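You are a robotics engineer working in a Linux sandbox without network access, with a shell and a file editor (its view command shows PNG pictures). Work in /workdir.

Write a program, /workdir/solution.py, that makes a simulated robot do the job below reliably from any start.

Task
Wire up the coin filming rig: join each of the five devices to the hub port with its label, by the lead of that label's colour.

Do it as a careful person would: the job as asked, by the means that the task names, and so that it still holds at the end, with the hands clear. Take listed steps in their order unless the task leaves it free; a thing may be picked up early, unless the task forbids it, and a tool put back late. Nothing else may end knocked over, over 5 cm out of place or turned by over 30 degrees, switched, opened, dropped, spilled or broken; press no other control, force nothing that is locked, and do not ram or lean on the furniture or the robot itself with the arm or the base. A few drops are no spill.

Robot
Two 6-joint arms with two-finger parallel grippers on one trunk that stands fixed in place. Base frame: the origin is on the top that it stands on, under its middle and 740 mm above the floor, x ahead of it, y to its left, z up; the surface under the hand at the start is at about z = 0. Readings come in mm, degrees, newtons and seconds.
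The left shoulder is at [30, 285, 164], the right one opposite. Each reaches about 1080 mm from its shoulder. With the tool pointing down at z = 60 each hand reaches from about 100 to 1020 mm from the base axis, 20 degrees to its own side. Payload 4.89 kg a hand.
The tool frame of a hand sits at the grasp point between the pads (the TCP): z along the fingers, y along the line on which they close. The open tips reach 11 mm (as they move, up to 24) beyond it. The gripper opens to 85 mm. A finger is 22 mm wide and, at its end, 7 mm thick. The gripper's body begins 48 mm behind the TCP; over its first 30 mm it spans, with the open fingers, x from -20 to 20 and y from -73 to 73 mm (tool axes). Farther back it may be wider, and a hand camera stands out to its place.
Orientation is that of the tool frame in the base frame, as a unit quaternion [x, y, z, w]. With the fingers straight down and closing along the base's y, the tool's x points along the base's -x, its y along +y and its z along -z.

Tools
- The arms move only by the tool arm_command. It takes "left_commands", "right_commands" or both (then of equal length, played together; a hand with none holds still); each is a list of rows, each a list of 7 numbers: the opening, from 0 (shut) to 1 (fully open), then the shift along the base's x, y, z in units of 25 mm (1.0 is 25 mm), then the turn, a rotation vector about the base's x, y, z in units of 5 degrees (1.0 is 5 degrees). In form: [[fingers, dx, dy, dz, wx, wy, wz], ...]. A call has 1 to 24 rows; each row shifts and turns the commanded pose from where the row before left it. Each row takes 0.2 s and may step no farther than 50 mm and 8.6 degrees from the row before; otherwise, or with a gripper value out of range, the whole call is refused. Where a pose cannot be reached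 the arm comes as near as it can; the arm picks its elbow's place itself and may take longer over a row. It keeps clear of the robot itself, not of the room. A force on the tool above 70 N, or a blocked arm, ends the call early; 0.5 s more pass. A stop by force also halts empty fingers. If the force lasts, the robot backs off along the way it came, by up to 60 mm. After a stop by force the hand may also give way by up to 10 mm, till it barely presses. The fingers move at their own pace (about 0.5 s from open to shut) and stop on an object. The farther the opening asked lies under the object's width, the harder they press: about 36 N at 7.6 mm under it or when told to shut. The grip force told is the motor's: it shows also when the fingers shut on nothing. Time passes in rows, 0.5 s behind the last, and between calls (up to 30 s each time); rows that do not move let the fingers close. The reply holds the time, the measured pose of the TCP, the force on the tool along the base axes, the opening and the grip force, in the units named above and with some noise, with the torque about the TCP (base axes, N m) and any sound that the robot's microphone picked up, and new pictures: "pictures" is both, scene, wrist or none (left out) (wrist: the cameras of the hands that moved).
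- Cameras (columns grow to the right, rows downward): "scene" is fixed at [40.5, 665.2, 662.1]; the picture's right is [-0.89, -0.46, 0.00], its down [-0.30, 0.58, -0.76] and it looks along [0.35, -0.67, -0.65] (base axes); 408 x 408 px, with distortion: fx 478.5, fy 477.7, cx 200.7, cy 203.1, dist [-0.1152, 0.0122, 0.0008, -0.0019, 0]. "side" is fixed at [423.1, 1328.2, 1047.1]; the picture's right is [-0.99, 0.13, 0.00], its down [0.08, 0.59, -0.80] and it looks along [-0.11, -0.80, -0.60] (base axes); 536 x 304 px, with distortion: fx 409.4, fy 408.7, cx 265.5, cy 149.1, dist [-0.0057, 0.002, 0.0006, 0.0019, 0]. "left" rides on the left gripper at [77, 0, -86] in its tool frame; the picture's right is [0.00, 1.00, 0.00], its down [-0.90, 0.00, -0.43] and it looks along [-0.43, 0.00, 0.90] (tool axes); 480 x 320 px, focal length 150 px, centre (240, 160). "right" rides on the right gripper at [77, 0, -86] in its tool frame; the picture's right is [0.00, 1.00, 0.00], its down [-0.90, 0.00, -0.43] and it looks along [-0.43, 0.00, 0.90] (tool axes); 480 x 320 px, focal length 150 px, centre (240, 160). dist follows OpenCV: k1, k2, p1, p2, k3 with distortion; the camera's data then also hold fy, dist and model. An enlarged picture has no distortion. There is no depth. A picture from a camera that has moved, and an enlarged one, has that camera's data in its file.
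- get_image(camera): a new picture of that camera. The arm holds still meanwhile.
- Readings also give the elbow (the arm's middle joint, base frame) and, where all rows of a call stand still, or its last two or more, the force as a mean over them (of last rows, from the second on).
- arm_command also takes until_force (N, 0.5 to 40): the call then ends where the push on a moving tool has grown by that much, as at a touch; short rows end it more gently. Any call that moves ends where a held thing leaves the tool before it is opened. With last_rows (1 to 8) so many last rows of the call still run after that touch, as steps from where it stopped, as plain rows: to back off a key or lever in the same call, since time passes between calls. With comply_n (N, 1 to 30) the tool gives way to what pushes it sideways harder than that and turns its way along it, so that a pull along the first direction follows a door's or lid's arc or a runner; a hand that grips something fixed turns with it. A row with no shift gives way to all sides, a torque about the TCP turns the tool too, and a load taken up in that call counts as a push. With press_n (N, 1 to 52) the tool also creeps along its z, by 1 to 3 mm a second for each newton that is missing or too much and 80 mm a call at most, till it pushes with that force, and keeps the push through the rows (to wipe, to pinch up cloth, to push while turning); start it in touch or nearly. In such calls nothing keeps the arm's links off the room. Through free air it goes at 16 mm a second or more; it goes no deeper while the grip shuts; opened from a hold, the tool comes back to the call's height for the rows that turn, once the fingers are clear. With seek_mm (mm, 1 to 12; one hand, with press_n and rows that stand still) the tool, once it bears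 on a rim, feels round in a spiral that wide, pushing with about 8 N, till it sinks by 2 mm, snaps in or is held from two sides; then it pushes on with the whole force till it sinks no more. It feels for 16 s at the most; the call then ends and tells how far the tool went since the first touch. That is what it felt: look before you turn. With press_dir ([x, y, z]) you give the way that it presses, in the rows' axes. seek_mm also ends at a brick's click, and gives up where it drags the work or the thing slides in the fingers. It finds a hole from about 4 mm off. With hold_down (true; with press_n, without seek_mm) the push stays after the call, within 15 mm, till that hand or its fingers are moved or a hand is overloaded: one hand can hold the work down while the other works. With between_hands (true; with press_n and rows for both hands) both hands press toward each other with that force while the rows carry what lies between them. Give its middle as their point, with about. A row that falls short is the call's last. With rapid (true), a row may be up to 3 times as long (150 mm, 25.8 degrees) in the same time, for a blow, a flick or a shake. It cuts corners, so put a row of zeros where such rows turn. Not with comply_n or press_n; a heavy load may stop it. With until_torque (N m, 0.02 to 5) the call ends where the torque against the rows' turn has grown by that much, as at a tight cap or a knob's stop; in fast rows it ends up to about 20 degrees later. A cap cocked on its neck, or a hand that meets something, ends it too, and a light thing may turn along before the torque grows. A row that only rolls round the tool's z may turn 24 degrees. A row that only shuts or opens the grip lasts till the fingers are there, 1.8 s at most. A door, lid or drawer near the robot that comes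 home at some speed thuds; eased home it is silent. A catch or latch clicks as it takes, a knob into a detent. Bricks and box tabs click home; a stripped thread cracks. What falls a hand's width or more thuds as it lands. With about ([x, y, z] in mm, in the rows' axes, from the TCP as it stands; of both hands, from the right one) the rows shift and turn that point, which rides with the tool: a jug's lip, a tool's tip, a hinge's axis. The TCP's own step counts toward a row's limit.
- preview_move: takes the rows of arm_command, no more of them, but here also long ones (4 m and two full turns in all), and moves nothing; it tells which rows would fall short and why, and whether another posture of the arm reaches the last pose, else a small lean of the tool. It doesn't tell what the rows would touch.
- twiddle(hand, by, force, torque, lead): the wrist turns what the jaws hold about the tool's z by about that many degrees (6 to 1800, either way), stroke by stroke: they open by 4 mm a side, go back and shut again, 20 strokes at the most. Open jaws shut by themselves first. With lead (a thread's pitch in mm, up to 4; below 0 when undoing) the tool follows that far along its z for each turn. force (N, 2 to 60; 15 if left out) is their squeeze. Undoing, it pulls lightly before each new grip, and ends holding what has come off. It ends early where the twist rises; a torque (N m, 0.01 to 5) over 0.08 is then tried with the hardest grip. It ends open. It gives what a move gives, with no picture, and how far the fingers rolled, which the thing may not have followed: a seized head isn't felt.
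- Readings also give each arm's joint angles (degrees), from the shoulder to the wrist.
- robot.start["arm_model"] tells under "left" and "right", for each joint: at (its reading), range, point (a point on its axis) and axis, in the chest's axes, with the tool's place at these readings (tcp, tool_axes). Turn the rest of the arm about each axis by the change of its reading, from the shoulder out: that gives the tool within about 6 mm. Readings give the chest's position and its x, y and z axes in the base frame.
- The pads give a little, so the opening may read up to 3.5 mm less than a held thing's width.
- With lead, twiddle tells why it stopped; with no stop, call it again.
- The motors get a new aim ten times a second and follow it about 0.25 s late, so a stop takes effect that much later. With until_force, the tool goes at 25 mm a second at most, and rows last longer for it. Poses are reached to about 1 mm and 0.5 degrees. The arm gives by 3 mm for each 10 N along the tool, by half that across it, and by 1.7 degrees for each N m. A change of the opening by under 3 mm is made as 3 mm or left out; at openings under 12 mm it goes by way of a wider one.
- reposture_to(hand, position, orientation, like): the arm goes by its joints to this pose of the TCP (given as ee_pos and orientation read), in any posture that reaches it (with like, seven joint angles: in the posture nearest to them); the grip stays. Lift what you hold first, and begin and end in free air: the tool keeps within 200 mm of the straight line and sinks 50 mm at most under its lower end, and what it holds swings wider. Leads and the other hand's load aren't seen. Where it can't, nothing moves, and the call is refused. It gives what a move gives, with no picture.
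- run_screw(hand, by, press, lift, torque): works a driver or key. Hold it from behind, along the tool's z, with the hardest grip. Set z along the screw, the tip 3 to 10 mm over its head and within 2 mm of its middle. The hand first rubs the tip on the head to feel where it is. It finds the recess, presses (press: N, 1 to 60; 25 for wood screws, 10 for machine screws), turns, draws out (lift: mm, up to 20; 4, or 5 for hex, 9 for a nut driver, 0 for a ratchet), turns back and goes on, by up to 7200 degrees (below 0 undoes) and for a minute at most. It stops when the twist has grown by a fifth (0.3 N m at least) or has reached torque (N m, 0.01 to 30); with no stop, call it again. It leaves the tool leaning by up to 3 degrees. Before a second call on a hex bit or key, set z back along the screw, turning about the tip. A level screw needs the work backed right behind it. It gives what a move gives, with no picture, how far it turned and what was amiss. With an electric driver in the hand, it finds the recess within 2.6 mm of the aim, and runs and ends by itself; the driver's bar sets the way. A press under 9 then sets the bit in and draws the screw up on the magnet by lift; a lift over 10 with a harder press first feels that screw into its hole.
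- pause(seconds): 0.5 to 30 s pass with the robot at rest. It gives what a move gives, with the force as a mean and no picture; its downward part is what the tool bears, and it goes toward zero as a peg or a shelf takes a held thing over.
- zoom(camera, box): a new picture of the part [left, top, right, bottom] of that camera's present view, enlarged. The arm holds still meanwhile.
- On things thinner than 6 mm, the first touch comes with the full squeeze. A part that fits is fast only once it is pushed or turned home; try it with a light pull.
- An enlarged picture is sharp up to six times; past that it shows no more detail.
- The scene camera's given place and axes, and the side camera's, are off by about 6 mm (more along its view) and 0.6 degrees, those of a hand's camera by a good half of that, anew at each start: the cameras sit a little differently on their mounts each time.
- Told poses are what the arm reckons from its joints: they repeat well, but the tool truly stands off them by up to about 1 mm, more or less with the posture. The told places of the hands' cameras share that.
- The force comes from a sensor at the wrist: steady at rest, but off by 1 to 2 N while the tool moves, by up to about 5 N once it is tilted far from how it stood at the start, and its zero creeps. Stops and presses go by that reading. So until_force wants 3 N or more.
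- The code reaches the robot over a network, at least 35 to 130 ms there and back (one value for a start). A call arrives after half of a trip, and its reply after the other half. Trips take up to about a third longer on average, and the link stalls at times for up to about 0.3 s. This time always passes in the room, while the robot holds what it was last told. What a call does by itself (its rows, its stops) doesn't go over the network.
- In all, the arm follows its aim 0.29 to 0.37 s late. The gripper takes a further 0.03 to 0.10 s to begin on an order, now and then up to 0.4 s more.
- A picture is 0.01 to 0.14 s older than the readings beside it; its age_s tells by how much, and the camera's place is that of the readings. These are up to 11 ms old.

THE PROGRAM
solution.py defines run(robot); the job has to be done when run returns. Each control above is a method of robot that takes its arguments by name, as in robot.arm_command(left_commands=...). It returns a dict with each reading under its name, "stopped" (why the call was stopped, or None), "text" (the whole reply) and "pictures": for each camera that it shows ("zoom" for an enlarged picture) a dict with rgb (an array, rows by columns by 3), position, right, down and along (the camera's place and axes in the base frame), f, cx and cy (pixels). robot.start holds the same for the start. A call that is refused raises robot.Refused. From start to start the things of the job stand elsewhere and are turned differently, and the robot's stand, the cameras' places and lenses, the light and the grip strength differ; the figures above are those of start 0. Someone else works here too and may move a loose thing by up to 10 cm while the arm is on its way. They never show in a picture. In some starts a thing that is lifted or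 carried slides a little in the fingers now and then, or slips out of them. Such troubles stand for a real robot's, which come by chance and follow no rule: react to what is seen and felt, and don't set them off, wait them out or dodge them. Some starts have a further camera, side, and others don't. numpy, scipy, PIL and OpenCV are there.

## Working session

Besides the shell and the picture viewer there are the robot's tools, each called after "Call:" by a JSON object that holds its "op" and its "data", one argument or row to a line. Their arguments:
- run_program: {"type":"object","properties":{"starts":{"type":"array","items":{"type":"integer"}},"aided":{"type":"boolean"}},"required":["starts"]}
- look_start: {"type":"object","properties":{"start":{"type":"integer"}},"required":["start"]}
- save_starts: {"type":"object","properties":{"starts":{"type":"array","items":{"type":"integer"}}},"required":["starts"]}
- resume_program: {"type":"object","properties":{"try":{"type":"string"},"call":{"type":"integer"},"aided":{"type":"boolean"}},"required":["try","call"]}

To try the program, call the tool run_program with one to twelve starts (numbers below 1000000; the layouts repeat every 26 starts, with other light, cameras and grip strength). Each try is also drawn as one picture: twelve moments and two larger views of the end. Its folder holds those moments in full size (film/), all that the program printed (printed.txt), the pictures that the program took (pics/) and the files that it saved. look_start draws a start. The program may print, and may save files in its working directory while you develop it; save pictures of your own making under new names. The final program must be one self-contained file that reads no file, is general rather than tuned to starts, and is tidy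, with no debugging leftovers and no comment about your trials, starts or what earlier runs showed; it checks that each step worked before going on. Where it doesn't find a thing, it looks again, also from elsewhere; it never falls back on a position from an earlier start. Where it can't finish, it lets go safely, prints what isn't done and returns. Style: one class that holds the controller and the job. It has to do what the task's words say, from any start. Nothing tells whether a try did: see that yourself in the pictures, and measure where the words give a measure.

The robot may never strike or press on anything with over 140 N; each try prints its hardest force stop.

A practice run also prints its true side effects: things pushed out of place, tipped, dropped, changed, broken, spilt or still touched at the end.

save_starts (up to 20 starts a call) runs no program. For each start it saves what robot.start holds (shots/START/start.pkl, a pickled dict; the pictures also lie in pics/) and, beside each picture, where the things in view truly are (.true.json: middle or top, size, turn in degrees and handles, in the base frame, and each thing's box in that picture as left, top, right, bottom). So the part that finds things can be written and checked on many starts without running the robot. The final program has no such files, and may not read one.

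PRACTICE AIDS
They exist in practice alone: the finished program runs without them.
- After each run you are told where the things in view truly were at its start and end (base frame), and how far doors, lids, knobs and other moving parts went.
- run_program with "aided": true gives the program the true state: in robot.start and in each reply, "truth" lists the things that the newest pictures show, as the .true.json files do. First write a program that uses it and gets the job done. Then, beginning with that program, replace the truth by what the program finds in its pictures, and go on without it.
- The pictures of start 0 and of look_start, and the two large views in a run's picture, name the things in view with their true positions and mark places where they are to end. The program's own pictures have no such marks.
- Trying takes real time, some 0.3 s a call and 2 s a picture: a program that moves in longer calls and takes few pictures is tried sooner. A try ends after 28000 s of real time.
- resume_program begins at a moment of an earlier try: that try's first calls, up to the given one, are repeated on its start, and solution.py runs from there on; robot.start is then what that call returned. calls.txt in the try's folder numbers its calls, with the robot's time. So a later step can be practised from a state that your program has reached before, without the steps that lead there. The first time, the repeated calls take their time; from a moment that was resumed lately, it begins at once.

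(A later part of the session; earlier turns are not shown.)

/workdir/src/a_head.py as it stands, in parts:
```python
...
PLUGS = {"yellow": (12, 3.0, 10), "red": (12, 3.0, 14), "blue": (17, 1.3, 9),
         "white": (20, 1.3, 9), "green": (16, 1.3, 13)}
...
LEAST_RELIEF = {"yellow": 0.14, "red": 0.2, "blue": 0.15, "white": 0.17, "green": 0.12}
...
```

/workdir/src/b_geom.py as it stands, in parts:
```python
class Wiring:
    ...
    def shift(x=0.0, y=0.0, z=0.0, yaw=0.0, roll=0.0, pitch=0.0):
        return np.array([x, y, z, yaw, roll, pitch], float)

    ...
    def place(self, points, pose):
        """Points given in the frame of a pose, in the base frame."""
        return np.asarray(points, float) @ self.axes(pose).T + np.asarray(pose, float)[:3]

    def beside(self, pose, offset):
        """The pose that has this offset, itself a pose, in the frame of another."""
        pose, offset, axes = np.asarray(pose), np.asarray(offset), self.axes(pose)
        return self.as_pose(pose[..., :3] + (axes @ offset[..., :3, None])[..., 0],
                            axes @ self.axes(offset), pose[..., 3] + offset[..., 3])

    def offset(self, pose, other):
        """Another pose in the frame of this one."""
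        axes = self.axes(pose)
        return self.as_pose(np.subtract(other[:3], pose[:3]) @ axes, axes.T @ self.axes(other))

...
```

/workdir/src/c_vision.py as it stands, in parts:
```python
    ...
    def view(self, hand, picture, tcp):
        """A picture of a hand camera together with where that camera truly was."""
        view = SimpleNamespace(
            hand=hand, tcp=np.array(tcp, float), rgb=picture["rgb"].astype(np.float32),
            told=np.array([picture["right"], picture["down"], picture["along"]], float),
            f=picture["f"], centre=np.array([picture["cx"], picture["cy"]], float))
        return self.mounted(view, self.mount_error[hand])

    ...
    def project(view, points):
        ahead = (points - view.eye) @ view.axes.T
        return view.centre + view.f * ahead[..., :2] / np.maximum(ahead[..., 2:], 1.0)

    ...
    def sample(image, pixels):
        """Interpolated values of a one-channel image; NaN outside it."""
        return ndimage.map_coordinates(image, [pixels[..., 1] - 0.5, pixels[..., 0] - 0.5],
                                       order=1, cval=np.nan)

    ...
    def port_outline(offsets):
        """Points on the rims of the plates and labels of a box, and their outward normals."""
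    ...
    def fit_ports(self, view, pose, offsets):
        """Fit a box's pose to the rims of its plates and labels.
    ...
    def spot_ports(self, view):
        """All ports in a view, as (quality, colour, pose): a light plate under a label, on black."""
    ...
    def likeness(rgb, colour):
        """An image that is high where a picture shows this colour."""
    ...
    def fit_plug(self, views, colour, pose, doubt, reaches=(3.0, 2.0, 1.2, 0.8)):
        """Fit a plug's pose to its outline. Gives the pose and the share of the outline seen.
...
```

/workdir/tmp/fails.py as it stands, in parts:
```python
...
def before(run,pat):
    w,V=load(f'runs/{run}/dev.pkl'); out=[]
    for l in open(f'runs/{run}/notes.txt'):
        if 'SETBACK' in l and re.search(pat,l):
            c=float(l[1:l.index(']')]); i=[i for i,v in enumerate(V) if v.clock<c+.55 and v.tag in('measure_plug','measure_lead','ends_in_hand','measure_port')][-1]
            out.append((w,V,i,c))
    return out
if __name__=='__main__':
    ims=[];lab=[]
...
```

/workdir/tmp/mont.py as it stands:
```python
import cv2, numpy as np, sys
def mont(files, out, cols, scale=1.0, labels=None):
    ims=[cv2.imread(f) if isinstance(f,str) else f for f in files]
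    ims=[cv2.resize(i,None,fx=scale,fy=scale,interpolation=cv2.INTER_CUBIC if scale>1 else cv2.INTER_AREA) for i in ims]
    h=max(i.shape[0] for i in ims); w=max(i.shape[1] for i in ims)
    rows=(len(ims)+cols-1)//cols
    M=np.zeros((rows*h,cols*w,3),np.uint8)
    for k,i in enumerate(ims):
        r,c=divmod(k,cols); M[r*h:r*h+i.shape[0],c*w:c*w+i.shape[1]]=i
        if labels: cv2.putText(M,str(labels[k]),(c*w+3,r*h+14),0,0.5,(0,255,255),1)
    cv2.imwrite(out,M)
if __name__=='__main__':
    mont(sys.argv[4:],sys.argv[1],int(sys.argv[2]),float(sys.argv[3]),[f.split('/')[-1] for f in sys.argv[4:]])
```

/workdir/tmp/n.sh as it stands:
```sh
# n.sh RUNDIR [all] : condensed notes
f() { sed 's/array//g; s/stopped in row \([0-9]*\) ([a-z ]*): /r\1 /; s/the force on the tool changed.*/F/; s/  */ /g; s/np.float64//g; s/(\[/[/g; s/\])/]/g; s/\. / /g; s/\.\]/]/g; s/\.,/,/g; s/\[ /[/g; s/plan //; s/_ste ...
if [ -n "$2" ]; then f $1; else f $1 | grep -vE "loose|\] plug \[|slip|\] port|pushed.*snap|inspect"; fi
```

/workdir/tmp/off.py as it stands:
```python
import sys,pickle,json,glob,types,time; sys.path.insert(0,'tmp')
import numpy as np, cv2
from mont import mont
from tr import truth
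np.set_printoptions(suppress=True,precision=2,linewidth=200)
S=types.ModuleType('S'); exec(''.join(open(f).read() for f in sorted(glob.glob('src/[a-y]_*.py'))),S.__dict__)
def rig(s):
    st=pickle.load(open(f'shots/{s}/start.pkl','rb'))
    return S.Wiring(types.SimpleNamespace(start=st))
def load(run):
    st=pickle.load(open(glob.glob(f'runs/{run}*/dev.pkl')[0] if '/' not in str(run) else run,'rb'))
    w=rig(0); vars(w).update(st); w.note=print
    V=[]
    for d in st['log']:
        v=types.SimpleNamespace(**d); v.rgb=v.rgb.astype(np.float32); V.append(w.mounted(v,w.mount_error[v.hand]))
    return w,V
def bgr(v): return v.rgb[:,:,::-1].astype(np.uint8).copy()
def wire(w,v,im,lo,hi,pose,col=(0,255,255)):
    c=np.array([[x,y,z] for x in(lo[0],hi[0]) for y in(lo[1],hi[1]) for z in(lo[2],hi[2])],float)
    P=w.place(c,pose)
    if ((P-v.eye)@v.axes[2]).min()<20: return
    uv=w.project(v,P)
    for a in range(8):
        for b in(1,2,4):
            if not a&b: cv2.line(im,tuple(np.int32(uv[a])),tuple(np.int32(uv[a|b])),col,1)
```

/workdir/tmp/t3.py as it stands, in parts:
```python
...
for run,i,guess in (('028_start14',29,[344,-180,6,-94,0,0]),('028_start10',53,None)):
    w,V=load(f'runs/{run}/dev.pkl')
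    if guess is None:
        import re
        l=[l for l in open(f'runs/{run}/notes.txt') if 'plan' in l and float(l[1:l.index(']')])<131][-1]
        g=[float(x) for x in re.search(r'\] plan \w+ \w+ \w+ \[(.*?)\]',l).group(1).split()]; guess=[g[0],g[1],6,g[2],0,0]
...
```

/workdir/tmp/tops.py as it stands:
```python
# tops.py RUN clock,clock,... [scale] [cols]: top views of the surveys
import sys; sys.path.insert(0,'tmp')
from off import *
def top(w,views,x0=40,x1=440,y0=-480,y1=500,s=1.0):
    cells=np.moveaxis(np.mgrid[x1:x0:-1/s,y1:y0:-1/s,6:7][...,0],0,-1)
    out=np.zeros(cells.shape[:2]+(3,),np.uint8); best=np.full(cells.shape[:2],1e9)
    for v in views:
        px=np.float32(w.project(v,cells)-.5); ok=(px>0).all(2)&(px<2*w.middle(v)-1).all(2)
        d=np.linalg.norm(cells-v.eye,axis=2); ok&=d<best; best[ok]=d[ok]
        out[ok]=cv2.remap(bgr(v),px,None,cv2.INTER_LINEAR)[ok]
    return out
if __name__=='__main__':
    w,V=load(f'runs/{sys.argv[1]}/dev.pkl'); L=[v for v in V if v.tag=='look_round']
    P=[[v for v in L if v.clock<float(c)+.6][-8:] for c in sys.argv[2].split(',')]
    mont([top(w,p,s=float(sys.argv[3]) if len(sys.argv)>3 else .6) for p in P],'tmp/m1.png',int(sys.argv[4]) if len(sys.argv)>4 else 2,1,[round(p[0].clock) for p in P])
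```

View /workdir/tmp/m1.png

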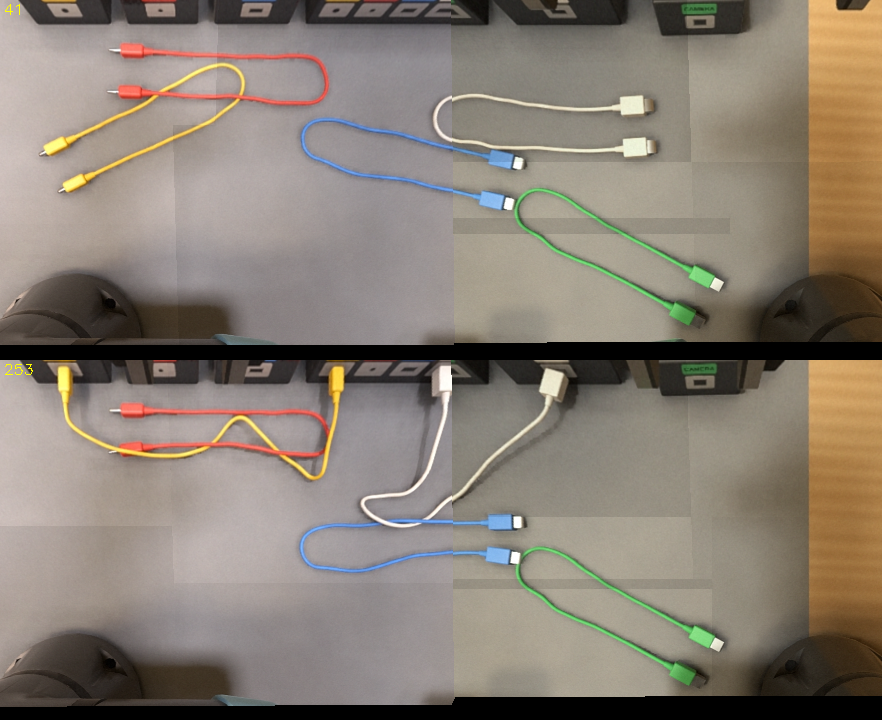

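```bash
cd /workdir; cat > tmp/t.py <<'E'
import sys; sys.path.insert(0,'tmp')
from off import *
w,V=load('runs/028_start9/dev.pkl')
idx=[i for i,v in enumerate(V) if v.tag in('measure_plug','ends_in_hand','measure_port') and v.clock>795]
print([(i,V[i].tag,round(V[i].clock)) for i in idx])
mont([bgr(V[i]) for i in idx],'tmp/m1.png',4,.7,[f'{V[i].tag} {V[i].clock:.0f}' for i in idx])
E
python3 tmp/t.py; grep -n "" runs/028_start9/calls.txt | awk '{print}' | sed -n '1,3p'; grep -nE " 8(6[0-9]|7[0-9]|8[0-5])\.[0-9]" runs/028_start9/calls.txt | cut -c1-140
```

```text
[(370, 'measure_plug', 800), (371, 'measure_plug', 802), (372, 'ends_in_hand', 808), (373, 'measure_port', 814), (374, 'ends_in_hand', 814), (392, 'measure_plug', 858), (393, 'measure_plug', 860), (394, 'ends_in_hand', 866), (395, 'measure_port', 872), (396, 'ends_in_hand', 872), (409, 'measure_plug', 911), (410, 'measure_plug', 912)]
1:1 3.0 s arm_command
2:2 4.7 s arm_command
3:3 4.8 s zoom
724:724 861.0 s arm_command
725:725 862.2 s arm_command
726:726 864.1 s arm_command
727:727 865.6 s arm_command
728:728 865.7 s zoom
729:729 868.4 s arm_command
730:730 871.8 s arm_command
731:731 871.8 s zoom
732:732 871.9 s zoom
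733:733 876.9 s arm_command
734:734 878.1 s arm_command
735:735 879.4 s arm_command
736:736 882.0 s arm_command
737:737 883.2 s arm_command
738:738 884.8 s arm_command
```

View /workdir/tmp/m1.png

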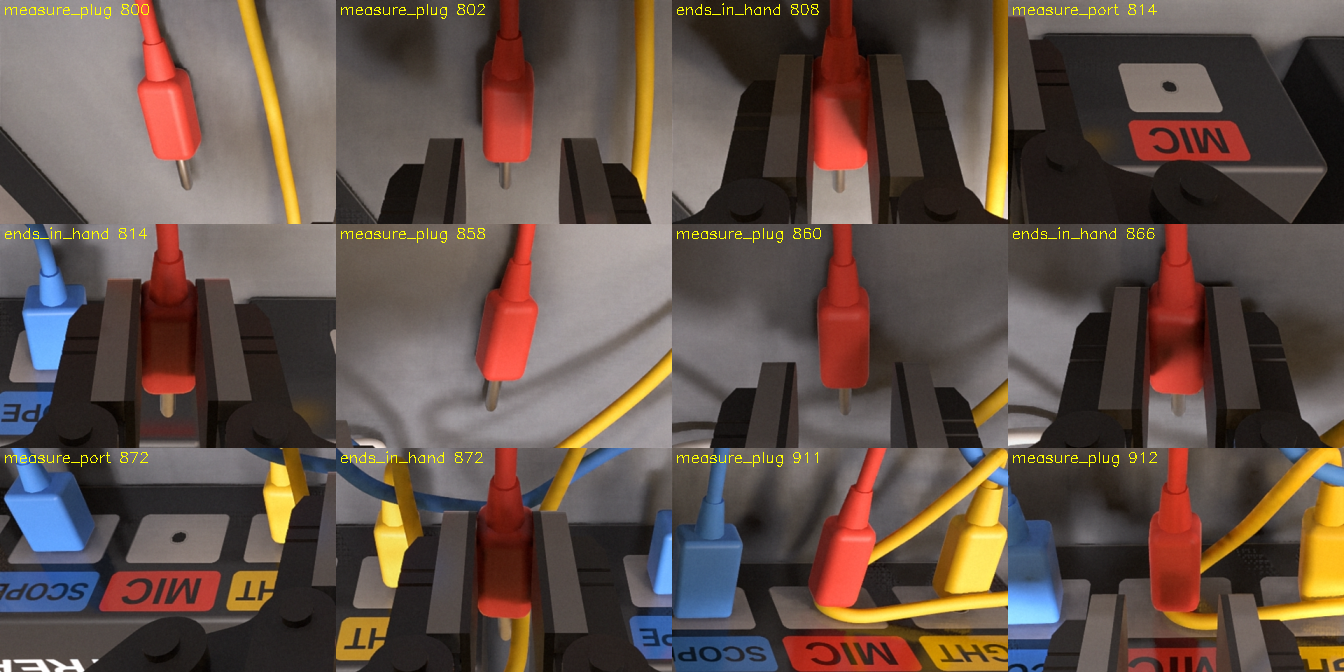

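```bash
cd /workdir; cat > tmp/t.py <<'E'
import sys; sys.path.insert(0,'tmp')
from off import *
from tops import top
w,V=load('runs/028_start9/dev.pkl')
L=[v for v in V if v.tag=='look_round' and 840<v.clock<855]
ims=[cv2.imread('runs/028_start9/film/10_814s.png'),cv2.imread('runs/028_start9/film/11_941s.png')]
print(ims[0].shape)
a=top(w,L,x0=150,x1=440,y0=-100,y1=460,s=1.6)
cv2.imwrite('tmp/m1.png',a)
mont(ims,'tmp/m2.png',2,1,['a','b'])
E
python3 tmp/t.py
```

```text
(400, 640, 3)
```

View /workdir/tmp/m1.png

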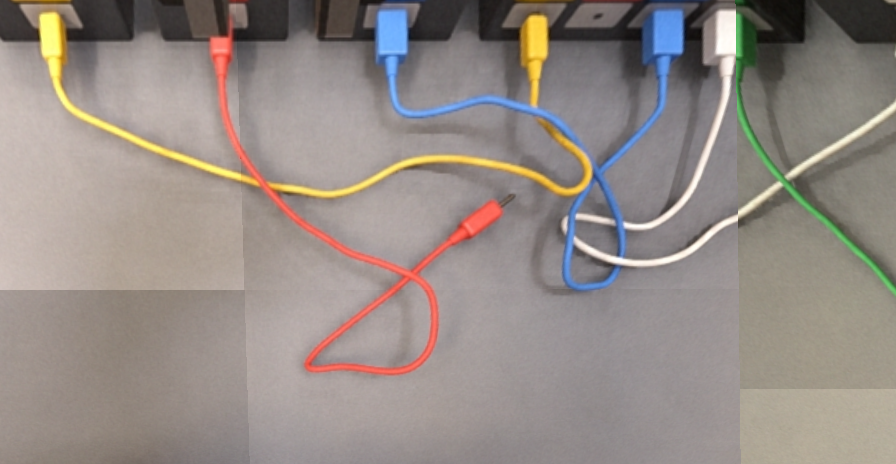

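View /workdir/tmp/m2.png

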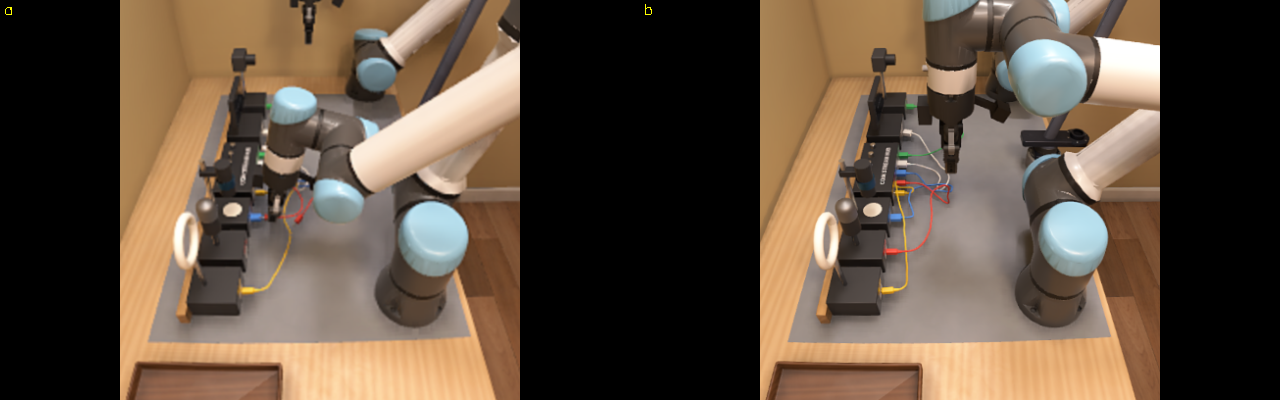

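```bash
cd /workdir; for r in runs/028_*; do echo "$(basename $r): $(tail -1 $r/printed.txt | cut -c1-600)"; done; cat runs/028_*/notes.txt | grep SETBACK | sed 's/^\[[0-9]*\] SETBACK //; s/(stopped in row.*/(force)/; s/\(red\|yellow\|blue\|white\|green\|left\|right\)/X/' | sort | uniq -c | sort -rn
```

```text
028_start1: real 2207
028_start10: 131 white plug is not as it wa; 341 white lead is not as it wa; 465 right arm has no clear way; 475 right arm has no clear way; 648 ('filled', 10); real 1309
028_start12: 522 ('filled', 10); real 1106
028_start13: 379 thing lies beside the blue; 618 ('filled', 10); real 1355
028_start14: real 2682
028_start15: 382 right arm was stopped on i; 409 right arm was stopped on i; 542 ('filled', 10); real 1297
028_start18: 538 ('filled', 10); real 1297
028_start2: 127 white plug is not as it wa; 159 white lead is not as it wa; 191 white plug is not as it wa; 304 white lead is not as it wa; 321 white lead is not as it wa; 368 white plug is not as it wa; 766 ('filled', 10); real 1609
028_start3: 381 left arm was stopped on it; 597 ('filled', 10); real 1269
028_start7: 593 ('filled', 10); real 1237
028_start8: 505 left arm was stopped on it; 624 ('filled', 10); real 1379
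028_start9: 228 left arm was stopped on it; 263 thing lies beside the red ; 322 thing lies beside the red ; 379 thing lies beside the red ; 484 thing lies beside the red ; 553 left arm was stopped on it; 579 thing lies beside the red ; 760 red lead is not as it was ; 941 ('filled', 10); real 2176
     27 the X lead is not as it was seen
     14 something lies beside the X lead
     11 the X plug is not as it was seen
      9 the X arm was stopped on its way (None)
      5 the X arm has no clear way
      4 the X arm was stopped on its way (force)
      3 the fingers have not closed on the X lead as they should
```

```bash
cd /workdir; for s in 1 14 2 10 13 15; do echo == $s; sh tmp/n.sh 028_start$s | grep -B1 -E "SETBACK" | grep -v '^--' | cut -c1-130 | awk 'NR<=24'; done
```

```text
== 1
[596] lost [318.6 348.72 1.78 -165.55 5.3 -3.32] 0.38
[596] SETBACK the yellow plug is not as it was seen
[622] blocked 10.7
[622] SETBACK something lies beside the red lead
[631] shift yellow hub [316 346 -122] 1.32 0.08 (12 right [180 0 -20] [380 340] [316 346 -122] [228 207 -122])
[643] SETBACK the right arm has no clear way
[660] shift yellow hub [316 346 -124] 1.39 0.1 (12 right [180 0 -20] [380 340] [316 346 -124] [246 243 -124])
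[672] SETBACK the right arm has no clear way
[689] plug yellow hub [265 268 -162] 1.87 0.04 (12 left [0 0 -15] [270 -286] [265 268 -162] [337 137 -0])
[701] SETBACK the left arm was stopped on its way (None)
[718] plug yellow hub [265 266 -170] 1.96 0.04 (12 left [0 0 -15] [270 -286] [265 266 -170] [337 136 -0])
[726] SETBACK the left arm has no clear way
[774] lost [315.89 328.2 6 -156.67 0.02 -0 ] 0.09
[774] SETBACK the yellow plug is not as it was seen
[788] lost [310.88 328.33 6 -160.59 0.03 -0.02] 0.09
[788] SETBACK the yellow plug is not as it was seen
[802] lost [314.13 328.29 6 -157.35 0.02 -0 ] 0.09
[802] SETBACK the yellow plug is not as it was seen
[812] plug yellow hub [237 253 -174] 1.93 0.0 (12 left [0 0 -15] [270 -286] [237 253 -174] [337 136 -0])
[823] SETBACK the left arm was stopped on its way (None)
[837] plug yellow hub [237 253 -173] 1.89 0.0 (12 left [0 0 -15] [270 -286] [237 253 -173] [337 136 -0])
[849] SETBACK the left arm was stopped on its way (None)
[863] shift yellow hub [237 253 -173] 1.89 0.0 (5 left [0 0 -10] [270 -286] [285 269 -123] [277 220 -110])
[869] SETBACK the yellow lead is not as it was seen
== 14
[50] lost [343.99 -183.63 5.93 -93.9 -0.21 0.46] 0.32
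[50] SETBACK the white plug is not as it was seen
[106] lost [298.25 -18.82 0.98 86.94 5.97 0.38] 0.48
[106] SETBACK the red plug is not as it was seen
[130] opening 0.7
[130] SETBACK the fingers have not closed on the red lead as they should
[160] opening 0.0
[160] SETBACK the fingers have not closed on the red lead as they should
[589] blocked 9.58
[589] SETBACK something lies beside the white lead
[752] blocked 9.89
[752] SETBACK something lies beside the white lead
[782] blocked 10.08
[782] SETBACK something lies beside the white lead
[798] shift white hub [153 59 -159] 2.35 0.07 (5 left [0 0 0] [270 -286] [190 74 -155] [171 118 -173])
[806] SETBACK the white lead is not as it was seen
[819] shift white hub [166 36 -143] 2.13 0.14 (5 left [0 0 0] [270 -286] [197 60 -143] [225 21 -126])
[827] SETBACK the white lead is not as it was seen
[839] shift white hub [166 36 -143] 2.07 0.14 (5 left [0 0 0] [270 -286] [234 87 -143] [289 100 -138])
[847] SETBACK the white lead is not as it was seen
[859] shift white hub [166 36 -143] 2.12 0.15 (5 left [0 0 0] [270 -286] [222 78 -143] [248 41 -131])
[866] SETBACK the white lead is not as it was seen
[878] shift white hub [166 36 -142] 2.12 0.15 (5 left [0 0 0] [270 -286] [246 95 -146] [303 105 -143])
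[886] SETBACK the white lead is not as it was seen
== 2
[127] lost [380.51 -177.16 6.09 188.52 -0.24 -0.19] 0.29
[127] SETBACK the white plug is not as it was seen
[148] shift white hub [408 -213 -52] 0 0.0 (5 right [0 0 0] [270 286] [346 -36 -61] [286 -35 -61])
[159] SETBACK the white lead is not as it was seen
[191] lost [379.75 -173.48 6.02 -13.72 -0.07 0.14] 0.26
[191] SETBACK the white plug is not as it was seen
[297] shift white hub [383 -110 -73] 2.21 0.0 (5 left [0 0 0] [270 -286] [348 -16 -57] [302 17 -60])
[304] SETBACK the white lead is not as it was seen
[315] shift white hub [383 -109 -73] 2.19 0.0 (5 left [0 0 0] [270 -286] [339 -4 -53] [289 25 -55])
[321] SETBACK the white lead is not as it was seen
[368] lost [349.79 -64.78 6.03 -84.4 -0.28 -0.2 ] 0.31
[368] SETBACK the white plug is not as it was seen
== 10
[131] lost [337.76 -239.62 5.99 -91.94 -0.01 0 ] 0.18
[131] SETBACK the white plug is not as it was seen
[334] shift white hub [383 -240 -91] 1.93 0.0 (5 right [0 0 -10] [270 286] [336 -65 78] [363 -151 78])
[341] SETBACK the white lead is not as it was seen
[465] shift green hub [173 -291 -57] 2.4 0.03 (5 left [0 0 -20] [330 -640] [143 -245 -57] [295 -162 -14])
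[465] SETBACK the right arm has no clear way
[475] shift green hub [173 -291 -57] 2.4 0.03 (5 left [0 0 -20] [330 -640] [134 -232 -57] [283 -150 -22])
[475] SETBACK the right arm has no clear way
== 13
[379] blocked 9.91
[379] SETBACK something lies beside the blue lead
== 15
[370] plug yellow hub [172 330 125] 2.4 0.0 (12 right [0 0 -25] [560 300] [172 330 125] [388 86 0])
[382] SETBACK the right arm was stopped on its way (None)
[397] plug yellow hub [172 330 126] 2.4 0.0 (12 right [0 0 -25] [560 300] [172 330 126] [389 86 0])
[409] SETBACK the right arm was stopped on its way (None)
```

```bash
cd /workdir; cp -r src tmp/src_v3; cat > tmp/t.py <<'E'
import sys,re; sys.path.insert(0,'tmp')
from off import *
def steps(run):
    out=[]
    L=open(f'runs/{run}/notes.txt').read().split('\n')
    for i,l in enumerate(L):
        m=re.match(r"\[(\d+)\] plan (\w+)_step (\w+) \w+ .*\((\d+), '(\w+)', array\(\[(.*?)\]\), array\(\[(.*?)\]\), array\(\[(.*?)\]\)",l)
        if m:
            p=[float(x) for x in m[8].split(',')]
            out.append(dict(t=float(m[1]),colour=m[3],width=int(m[4]),pose=np.array([p[0],p[1],6,p[2],0,0]),nxt=L[i+1]))
    return out
def ridge(w,view,colour,pose):
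    options = w.beside(pose, [w.shift(y=y, yaw=yaw) for y in range(-14, 15) for yaw in (0, -12, 12, -24, 24)])
    image=cv2.GaussianBlur(w.likeness(view.rgb,colour),(0,0),2)
    strips=np.mgrid[-12:13:3,-6:7:6,-3:-2][...,0].transpose(2,1,0)
    level=w.sample(image,w.project(view,np.array([w.place(strips,p) for p in options])))
    rel=np.nan_to_num(level[:,1]-level[:,::2].max(1))
    sh=np.clip(rel/S.LEAST_RELIEF[colour],0,1).mean(1)
    sc=sh+.3*np.clip(rel/S.LEAST_RELIEF[colour],0,3).mean(1)/3-.01*np.abs(np.repeat(np.arange(-14,15),5))
    k=sc.argmax(); return options[k],sh[k]
if __name__=='__main__':
  ims=[];lab=[]
  for run in sys.argv[1:]:
    w,V=load(f'runs/{run}/dev.pkl')
    for st in steps(run):
        if st['width']!=5: continue
        vs=[v for v in V if v.tag=='measure_lead' and st['t']<v.clock<st['t']+16]
        if not vs: continue
        v=vs[0]; p,sh=ridge(w,v,st['colour'],st['pose'])
        bad='not as it' in st['nxt']
        print(run,st['t'],st['colour'],'FAIL' if bad else 'ok',round(sh,2),w.offset(st['pose'],p)[[1,3]])
        if bad and len(ims)<20 and (run!='028_start14' or st['t']<880):
            im=bgr(v); uv=w.project(v,w.place([[-12,0,-3],[12,0,-3]],p)); cv2.line(im,tuple(np.int32(uv[0])),tuple(np.int32(uv[1])),(255,0,255),2); ims.append(im); lab.append(f"{run[4:]} {st['t']:.0f} {st['colour']} {sh:.2f}")
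  mont(ims,'tmp/m1.png',5,.55,lab)
E
cp tmp/t.py tmp/steps.py; python3 tmp/t.py 028_start1 028_start2 028_start9 028_start10 028_start14 028_start13 | awk '{print $3,$4,$5}' | sort | uniq -c | awk '{printf "%s %s %s x%s; ", $2,$3,$4,$1}'
```

```text
blue ok 1.0 x2; green ok 1.0 x5; red FAIL 0.04 x1; red ok 0.67 x1; red ok 0.69 x1; red ok 0.7 x1; red ok 0.78 x2; red ok 0.89 x1; red ok 1.0 x4; white FAIL 0.7 x1; white FAIL 0.78 x1; white FAIL 0.87 x1; white FAIL 0.89 x4; white FAIL 0.9 x1; white FAIL 0.99 x1; white FAIL 1.0 x15; white ok 1.0 x5; yellow FAIL 0.34 x1; yellow FAIL 0.45 x1; yellow ok 1.0 x8; 
```

View /workdir/tmp/m1.png

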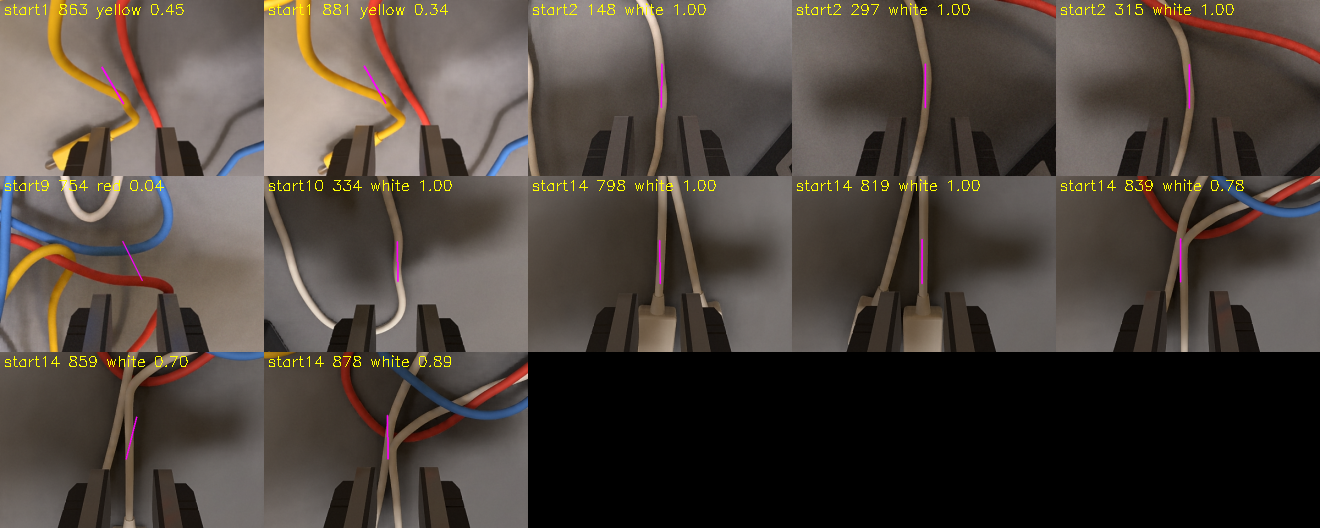

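```bash
cd /workdir; cat > tmp/t.py <<'E'
import sys,re; sys.path.insert(0,'tmp')
from steps import *
ims=[];lab=[]
for run in sys.argv[1:]:
    w,V=load(f'runs/{run}/dev.pkl')
    txt=open(f'runs/{run}/notes.txt').read()
    lost=[float(m) for m in re.findall(r"\[(\d+)\] lost",txt)]
    for st in steps(run):
        if st['width']==5 or not any(0<t-st['t']<15 for t in lost): continue
        vs=[v for v in V if v.tag=='measure_plug' and st['t']<v.clock<st['t']+15]
        t=time.time()
        fits=[w.fit_plug(vs[:1],st['colour'],w.beside(st['pose'],w.shift(x,y)),S.LOOSE) for x in (0,-6,6) for y in (0,-6,6)]
        p,q=max(fits,key=lambda f:f[1])
        p2,q2=w.fit_plug(vs[:1],st['colour'],np.r_[p[:2],6,p[3],0,0],S.LYING)
        print(run,st['t'],st['colour'],len(vs),np.round([f[1] for f in fits],2),w.offset(st['pose'],p),round(q2,2),round(time.time()-t,1))
        im=bgr(vs[0]); wd=S.PLUGS[st['colour']][0]/2
        wire(w,vs[0],im,[-13,-wd,-6],[13,wd,6],p,(255,0,255)); wire(w,vs[0],im,[-13,-wd,-6],[13,wd,6],st['pose'],(255,255,0)); ims.append(im); lab.append(f"{run[4:]} {st['t']:.0f} {q:.2f}")
mont(ims,'tmp/m1.png',4,.66,lab)
E
python3 tmp/t.py 028_start1 028_start2 028_start10 028_start14
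```

```text
028_start1 770.0 yellow 1 [0.09 0.41 0.36 0.41 0.41 0.37 0.36 0.4  0.36] [  4.11  -5.99  -0.09 -17.87  -0.04   0.83] 0.39 0.3
028_start1 784.0 yellow 1 [0.12 0.41 0.36 0.41 0.41 0.37 0.36 0.42 0.36] [  9.87  -7.68  -0.17 -19.54   0.11   0.87] 0.39 0.3
028_start1 798.0 yellow 1 [0.09 0.41 0.36 0.41 0.41 0.37 0.36 0.4  0.36] [  4.36  -5.91  -0.09 -17.79  -0.06   0.85] 0.39 0.3
028_start1 1052.0 yellow 2 [0.46 0.43 0.43 0.43 0.43 0.41 0.46 0.   0.27] [ 2.02 -0.01  0.35 11.95 -5.42 -0.59] 0.46 0.3
028_start2 122.0 white 1 [0.5  0.32 0.51 0.45 0.35 0.45 0.29 0.43 0.35] [-1.31  3.27  0.13 -2.31 -0.36  0.35] 0.51 0.4
028_start2 181.0 white 1 [0.42 0.47 0.37 0.31 0.35 0.23 0.44 0.26 0.41] [-0.35 -6.04 -1.09 14.03  5.94 21.77] 0.48 0.5
028_start2 359.0 white 2 [0.45 1.   0.15 0.35 0.38 0.15 1.   1.   0.32] [ 5.55 -3.1  -0.72  1.34  0.21  1.15] 1.0 0.4
028_start10 124.0 white 1 [0.18 1.   0.14 0.15 0.45 0.1  0.8  0.76 0.14] [ 1.94 -4.84 -0.15  1.15 -0.11  1.87] 1.0 0.3
028_start14 42.0 white 2 [0.41 1.   0.19 0.43 0.46 0.16 0.6  1.   0.32] [ 4.03 -3.54 -0.27  0.32 -0.1   2.69] 1.0 0.4
028_start14 98.0 red 2 [0.57 0.35 0.4  0.36 0.05 0.41 0.57 0.3  0.4 ] [ 2.15 -0.43  0.62 -0.86 15.59  0.28] 0.42 0.4
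```

View /workdir/tmp/m1.png

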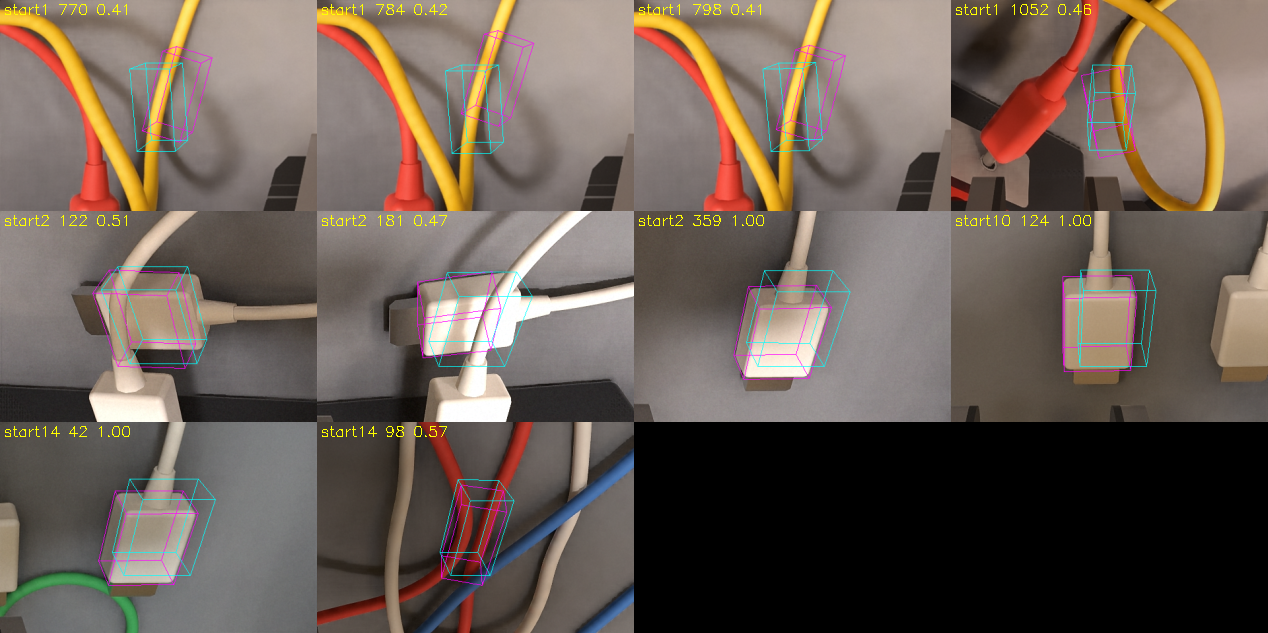

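```bash
cd /workdir; for r in runs/028_*; do grep inspect $r/notes.txt | awk -v r=$(basename $r) '$6>0.35 && ($7>1.2||$7<-1.6){print r,$0}'; done | cut -c5-70 | column -c 200; cat runs/028_*/notes.txt | grep inspect | awk '$6>0.8{n[$3]++; s[$3]+=$7; q[$3]+=$7*$7} END{for(k in n) print k,n[k],s[k]/n[k],sqrt(q[k]/n[k]-(s[k]/n[k])^2)}'
```

```text
red 147 1.3285 2.55481
yellow 129 -0.174341 0.967944
white 96 0.089375 0.364768
blue 141 -0.286596 0.589564
green 130 -0.316 0.131bash: column: command not found
```

```bash
cd /workdir; for r in runs/028_*; do grep inspect $r/notes.txt | awk -v r=$(basename $r) '$6>0.35 && ($7>1.2||$7<-1.6){printf "%s %s %s %s %s %s %s; ", substr(r,10),$1,$3,$4,$5,$6,$7}'; done
```

```text
1 [608] red red 0.91 1.0 5.21; 1 [626] red red 0.89 1.0 6.15; 1 [655] red red 0.92 1.0 6.24; 1 [684] red red 0.89 1.0 6.14; 1 [712] red red 0.89 1.0 6.16; 1 [735] red red 0.94 1.0 6.18; 1 [779] red red 0.89 1.0 6.11; 1 [792] red red 0.92 1.0 6.1; 1 [806] red red 0.91 1.0 6.21; 1 [832] red red 0.92 1.0 6.15; 1 [857] red red 0.92 1.0 6.22; 1 [876] red red 0.91 1.0 6.27; 1 [895] red red 0.94 1.0 6.52; 1 [949] red red 0.88 1.0 6.85; 1 [975] red red 0.91 1.0 6.9; 1 [1001] red red 0.91 1.0 6.96; 1 [1082] red red 0.91 1.0 6.88; 10 [138] white white 1.0 0.38 -3.84; 10 [348] white white 1.0 0.38 -3.92; 14 [56] white white 1.0 0.38 -3.85; 14 [112] white white 1.0 0.38 -3.8; 14 [140] white white 1.0 0.38 -3.8; 14 [170] white white 1.0 0.38 -3.99; 14 [598] yellow yellow 0.39 1.0 4.06; 14 [598] blue blue 0.47 1.0 3.97; 14 [598] red red 0.47 1.0 4.14; 14 [598] white white 1.0 0.38 -4.14; 14 [634] yellow yellow 0.38 1.0 3.82; 14 [634] blue blue 0.47 1.0 3.28; 14 [634] red red 0.48 1.0 3.79; 14 [634] white white 1.0 0.38 -3.85; 14 [667] yellow yellow 0.38 1.0 4.06; 14 [667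] blue blue 0.5 1.0 3.49; 14 [667] red red 0.48 1.0 3.86; 14 [667] white white 1.0 0.38 -3.85; 14 [702] red red 0.48 1.0 3.69; 14 [702] white white 1.0 0.38 -3.81; 14 [765] red red 0.47 1.0 3.88; 14 [765] white white 1.0 0.38 -3.94; 14 [793] red red 0.47 1.0 3.8; 14 [793] white white 1.0 0.38 -4.07; 14 [814] red red 0.48 1.0 4.05; 14 [814] white white 1.0 0.38 -4.1; 14 [834] red red 0.47 1.0 3.87; 14 [834] white white 1.0 0.38 -3.91; 14 [854] red red 0.52 1.0 3.99; 14 [854] white white 1.0 0.38 -3.95; 14 [873] red red 0.52 1.0 3.76; 14 [873] white white 1.0 0.38 -3.95; 14 [893] red red 0.52 1.0 3.68; 14 [893] white white 1.0 0.38 -3.95; 14 [915] red red 0.5 1.0 4.11; 14 [915] white white 1.0 0.38 -4.0; 14 [934] red red 0.48 1.0 3.84; 14 [934] white white 1.0 0.38 -4.01; 14 [968] red red 0.47 1.0 3.74; 14 [968] white white 1.0 0.38 -3.92; 14 [988] red red 0.47 1.0 3.77; 14 [988] white white 1.0 0.38 -3.9; 14 [1016] red red 0.45 1.0 4.0; 14 [1016] white white 1.0 0.38 -4.11; 14 [1040] red red 0.44 1.0 4.01; 14 [1040] white white 1.0 0.38 -3.87; 14 [1060] red red 0.44 1.0 3.98; 14 [1060] white white 1.0 0.38 -3.94; 14 [1090] red red 0.48 1.0 3.9; 14 [1090] white white 1.0 0.38 -4.17; 14 [1110] red red 0.48 1.0 3.83; 14 [1110] white white 1.0 0.38 -3.99; 14 [1132] red red 0.44 1.0 3.84; 14 [1132] white white 1.0 0.38 -3.91; 14 [1153] red red 0.48 1.0 3.93; 14 [1153] white white 1.0 0.38 -4.07; 14 [1184] red red 0.48 1.0 3.89; 14 [1184] white white 1.0 0.38 -3.89; 14 [1206] red red 0.5 1.0 3.69; 14 [1206] white white 1.0 0.38 -3.97; 14 [1228] red red 0.48 1.0 3.78; 14 [1228] white white 1.0 0.38 -4.04; 14 [1257] red red 0.52 1.0 3.86; 14 [1257] white white 1.0 0.38 -3.9; 14 [1304] red red 0.52 1.0 3.91; 14 [1304] white white 1.0 0.38 -4.0; 14 [1327] red red 0.5 1.0 3.85; 14 [1327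] white white 1.0 0.38 -4.09; 14 [1368] red red 0.45 1.0 3.78; 14 [1368] white white 1.0 0.38 -4.07; 14 [1410] red red 0.48 1.0 3.84; 14 [1410] white white 1.0 0.38 -4.11; 14 [1440] red red 0.48 1.0 4.12; 14 [1440] white white 1.0 0.38 -3.91; 18 [501] red red 0.48 1.0 4.14; 18 [533] red red 0.53 1.0 4.38; 9 [331] yellow hub 0.93 1.0 2.56; 9 [387] yellow hub 0.93 1.0 3.63; 9 [587] yellow hub 0.91 1.0 2.52; 9 [765] yellow hub 0.88 1.0 1.64; 9 [903] red hub 0.83 1.0 2.69; 9 [903] yellow hub 0.83 1.0 2.13; 9 [936] red hub 0.83 1.0 2.3; 9 [936] yellow hub 0.83 1.0 2.6; 
```

```bash
cd /workdir; sh tmp/n.sh 028_start14 all | grep -E "^\[37\]|^\[3[0-9]\]|port|pushed" | head -24; cat > tmp/t.py <<'E'
import sys,re; sys.path.insert(0,'tmp')
from off import *
w,V=load('runs/028_start14/dev.pkl')
print({k:v[[0,1,3]] for k,v in w.boxes.items()})
L=[v for v in V if v.tag=='inspect' and 590<v.clock<600]
ims=[]
for v,(n,b) in zip(L,w.boxes.items()):
    im=bgr(v); sl=w.slots.values() if n=='hub' else [0]
    rim,_=w.port_outline(sl)
    for u in w.project(v,w.place(rim,b)): cv2.circle(im,tuple(np.int32(u)),0,(255,0,255),1)
    print(n,w.fit_ports(v,b,sl)[:2],[(round(q,2),c,p[[0,1,3]]) for q,c,p in w.spot_ports(v)])
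    ims.append(im)
mont(ims,'tmp/m1.png',3,.9,list(w.boxes))
E
python3 tmp/t.py
```

```text
[38] {'h': [415 -40 0] 'y': [408 322 5] 'b': [415 120 0] 'r': [414 220 0] 'g': [415 -370 -1] 'w': [415 -230 1]} [416.21 -40.02] {left 'right'}
[81] port [414.76 -1.37 26 -0.08] [-0.66 0.88 -0.01] 1.0
[92] pushed [6.13 -0.45 -0.89 -0.07 -0.21 0.74] snap [-2.4 -0.3 -2.0]
[196] port [414.42 220.13 26 0.69] [-0.19 -0.32 0.78] 1.0
[206] pushed [6.57 0.03 -1.56 -0.34 0.07 0.74] snap [-2.6 0.2 -3.1]
[240] port [415.65 -116.56 26 0.47] [-0.54 -0.34 0.53] 1.0
[250] pushed [2.11 0.49 -0.79 0.07 -0.23 0.41] snap [1.9 1.9 -1.1]
[322] port [415.57 -369.37 26 -0.07] [0.79 0.72 0.6 ] 1.0
[333] pushed [3.76 -0.5 -0.51 0.22 0.33 0.5 ] snap [4.1 -2.0 -2.9]
[370] port [415.69 36.22 26 0 ] [0.17 0.29 -0.46] 1.0
[381] pushed [4.79 0.1 -0.52 -0.08 0.36 0.72] snap [-3.4 -1.0 -1.7]
[442] port [408.21 321.93 26 4.97] [0.19 -0.11 0.29] 1.0
[453] pushed [8.54 0.14 -1.16 0.09 0.04 1.61] snap [4.9 -1.2 -2.3]
[516] port [413.91 120.32 26 0.41] [-1.19 -0.23 0.43] 1.0
[527] pushed [7.12 -0.11 -1.39 -0.28 0.09 0.94] snap [-3.0 -1.7 -1.9]
[560] port [415.88 -39.81 26 -0.22] [-3.6 -0.13 -0.22] 1.0
[570] pushed [2.81 -0.16 -0.33 -0.01 0.03 0.45] snap [5.7 -2.4 -4.1]
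[615] pushed [-1.68 -0.11 -0.77 0.51 0.65 0.77] [4.8 -1.3 -1.2]
[621] pushed [1.23 -0.07 -0.66 0.32 0.93 2.29] [-3.7 -1.2 -1.5]
[625] pushed [1.03 0.04 -0.17 -0.03 1.1 4.6 ] [-2.7 -0.4 -1.2]
[650] pushed [0.33 -0.26 -1.01 0.78 7.21 0.58] [-2.7 -0.2 -0.9]
[655] pushed [0.39 -0.39 -0.78 0.81 7.1 1.73] [-2.9 -0.2 -0.9]
[659] pushed [0.31 -0.35 -0.53 0.5 7.02 2.79] [-2.8 -1.4 -0.6]
[684] pushed [-1.29 -0.15 -0.45 0.41 -4.92 -0.33] [4.9 -0.3 -0.9]
{'hub': array([416.57, -40.18,  -0.07]), 'yellow': array([414.53, 330.27,   0.38]), 'blue': array([415.67, 120.32,   0.05]), 'red': array([419.99, 219.88,   0.69]), 'green': array([ 416.1 , -370.05,   -0.65]), 'white': array([ 415.23, -230.07,    0.44])}
hub (array([416.42, -40.19,  26.  ,  -0.08,   0.  ,   0.  ]), np.float64(0.8875)) [(np.float64(1.0), 'white', array([416.32, -78.22,   0.47])), (np.float64(0.78), 'yellow', array([416.57,  35.95,   0.35])), (np.float64(0.91), 'red', array([416.55,  -2.05,   0.32])), (np.float64(0.88), 'green', array([ 416.28, -116.2 ,    0.54])), (np.float64(0.88), 'blue', array([416.43, -40.18,   0.39]))]
yellow (array([413.84, 332.2 ,  26.  , -12.45,   0.  ,   0.  ]), np.float64(0.1875)) []
blue (array([415.66, 120.48,  26.  ,  -0.07,   0.  ,   0.  ]), np.float64(0.875)) [(np.float64(0.77), 'yellow', array([416.04,  36.54,  -0.09]))]
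red (array([419.9 , 219.04,  26.  ,  -1.41,   0.  ,   0.  ]), np.float64(0.484375)) []
green (array([ 415.83, -370.13,   26.  ,   -0.7 ,    0.  ,    0.  ]), np.float64(0.890625)) []
white (array([ 415.08, -230.14,   26.  ,    0.68,    0.  ,    0.  ]), np.float64(1.0)) [(np.float64(1.0), 'white', array([ 415.08, -230.14,    0.68]))]
```

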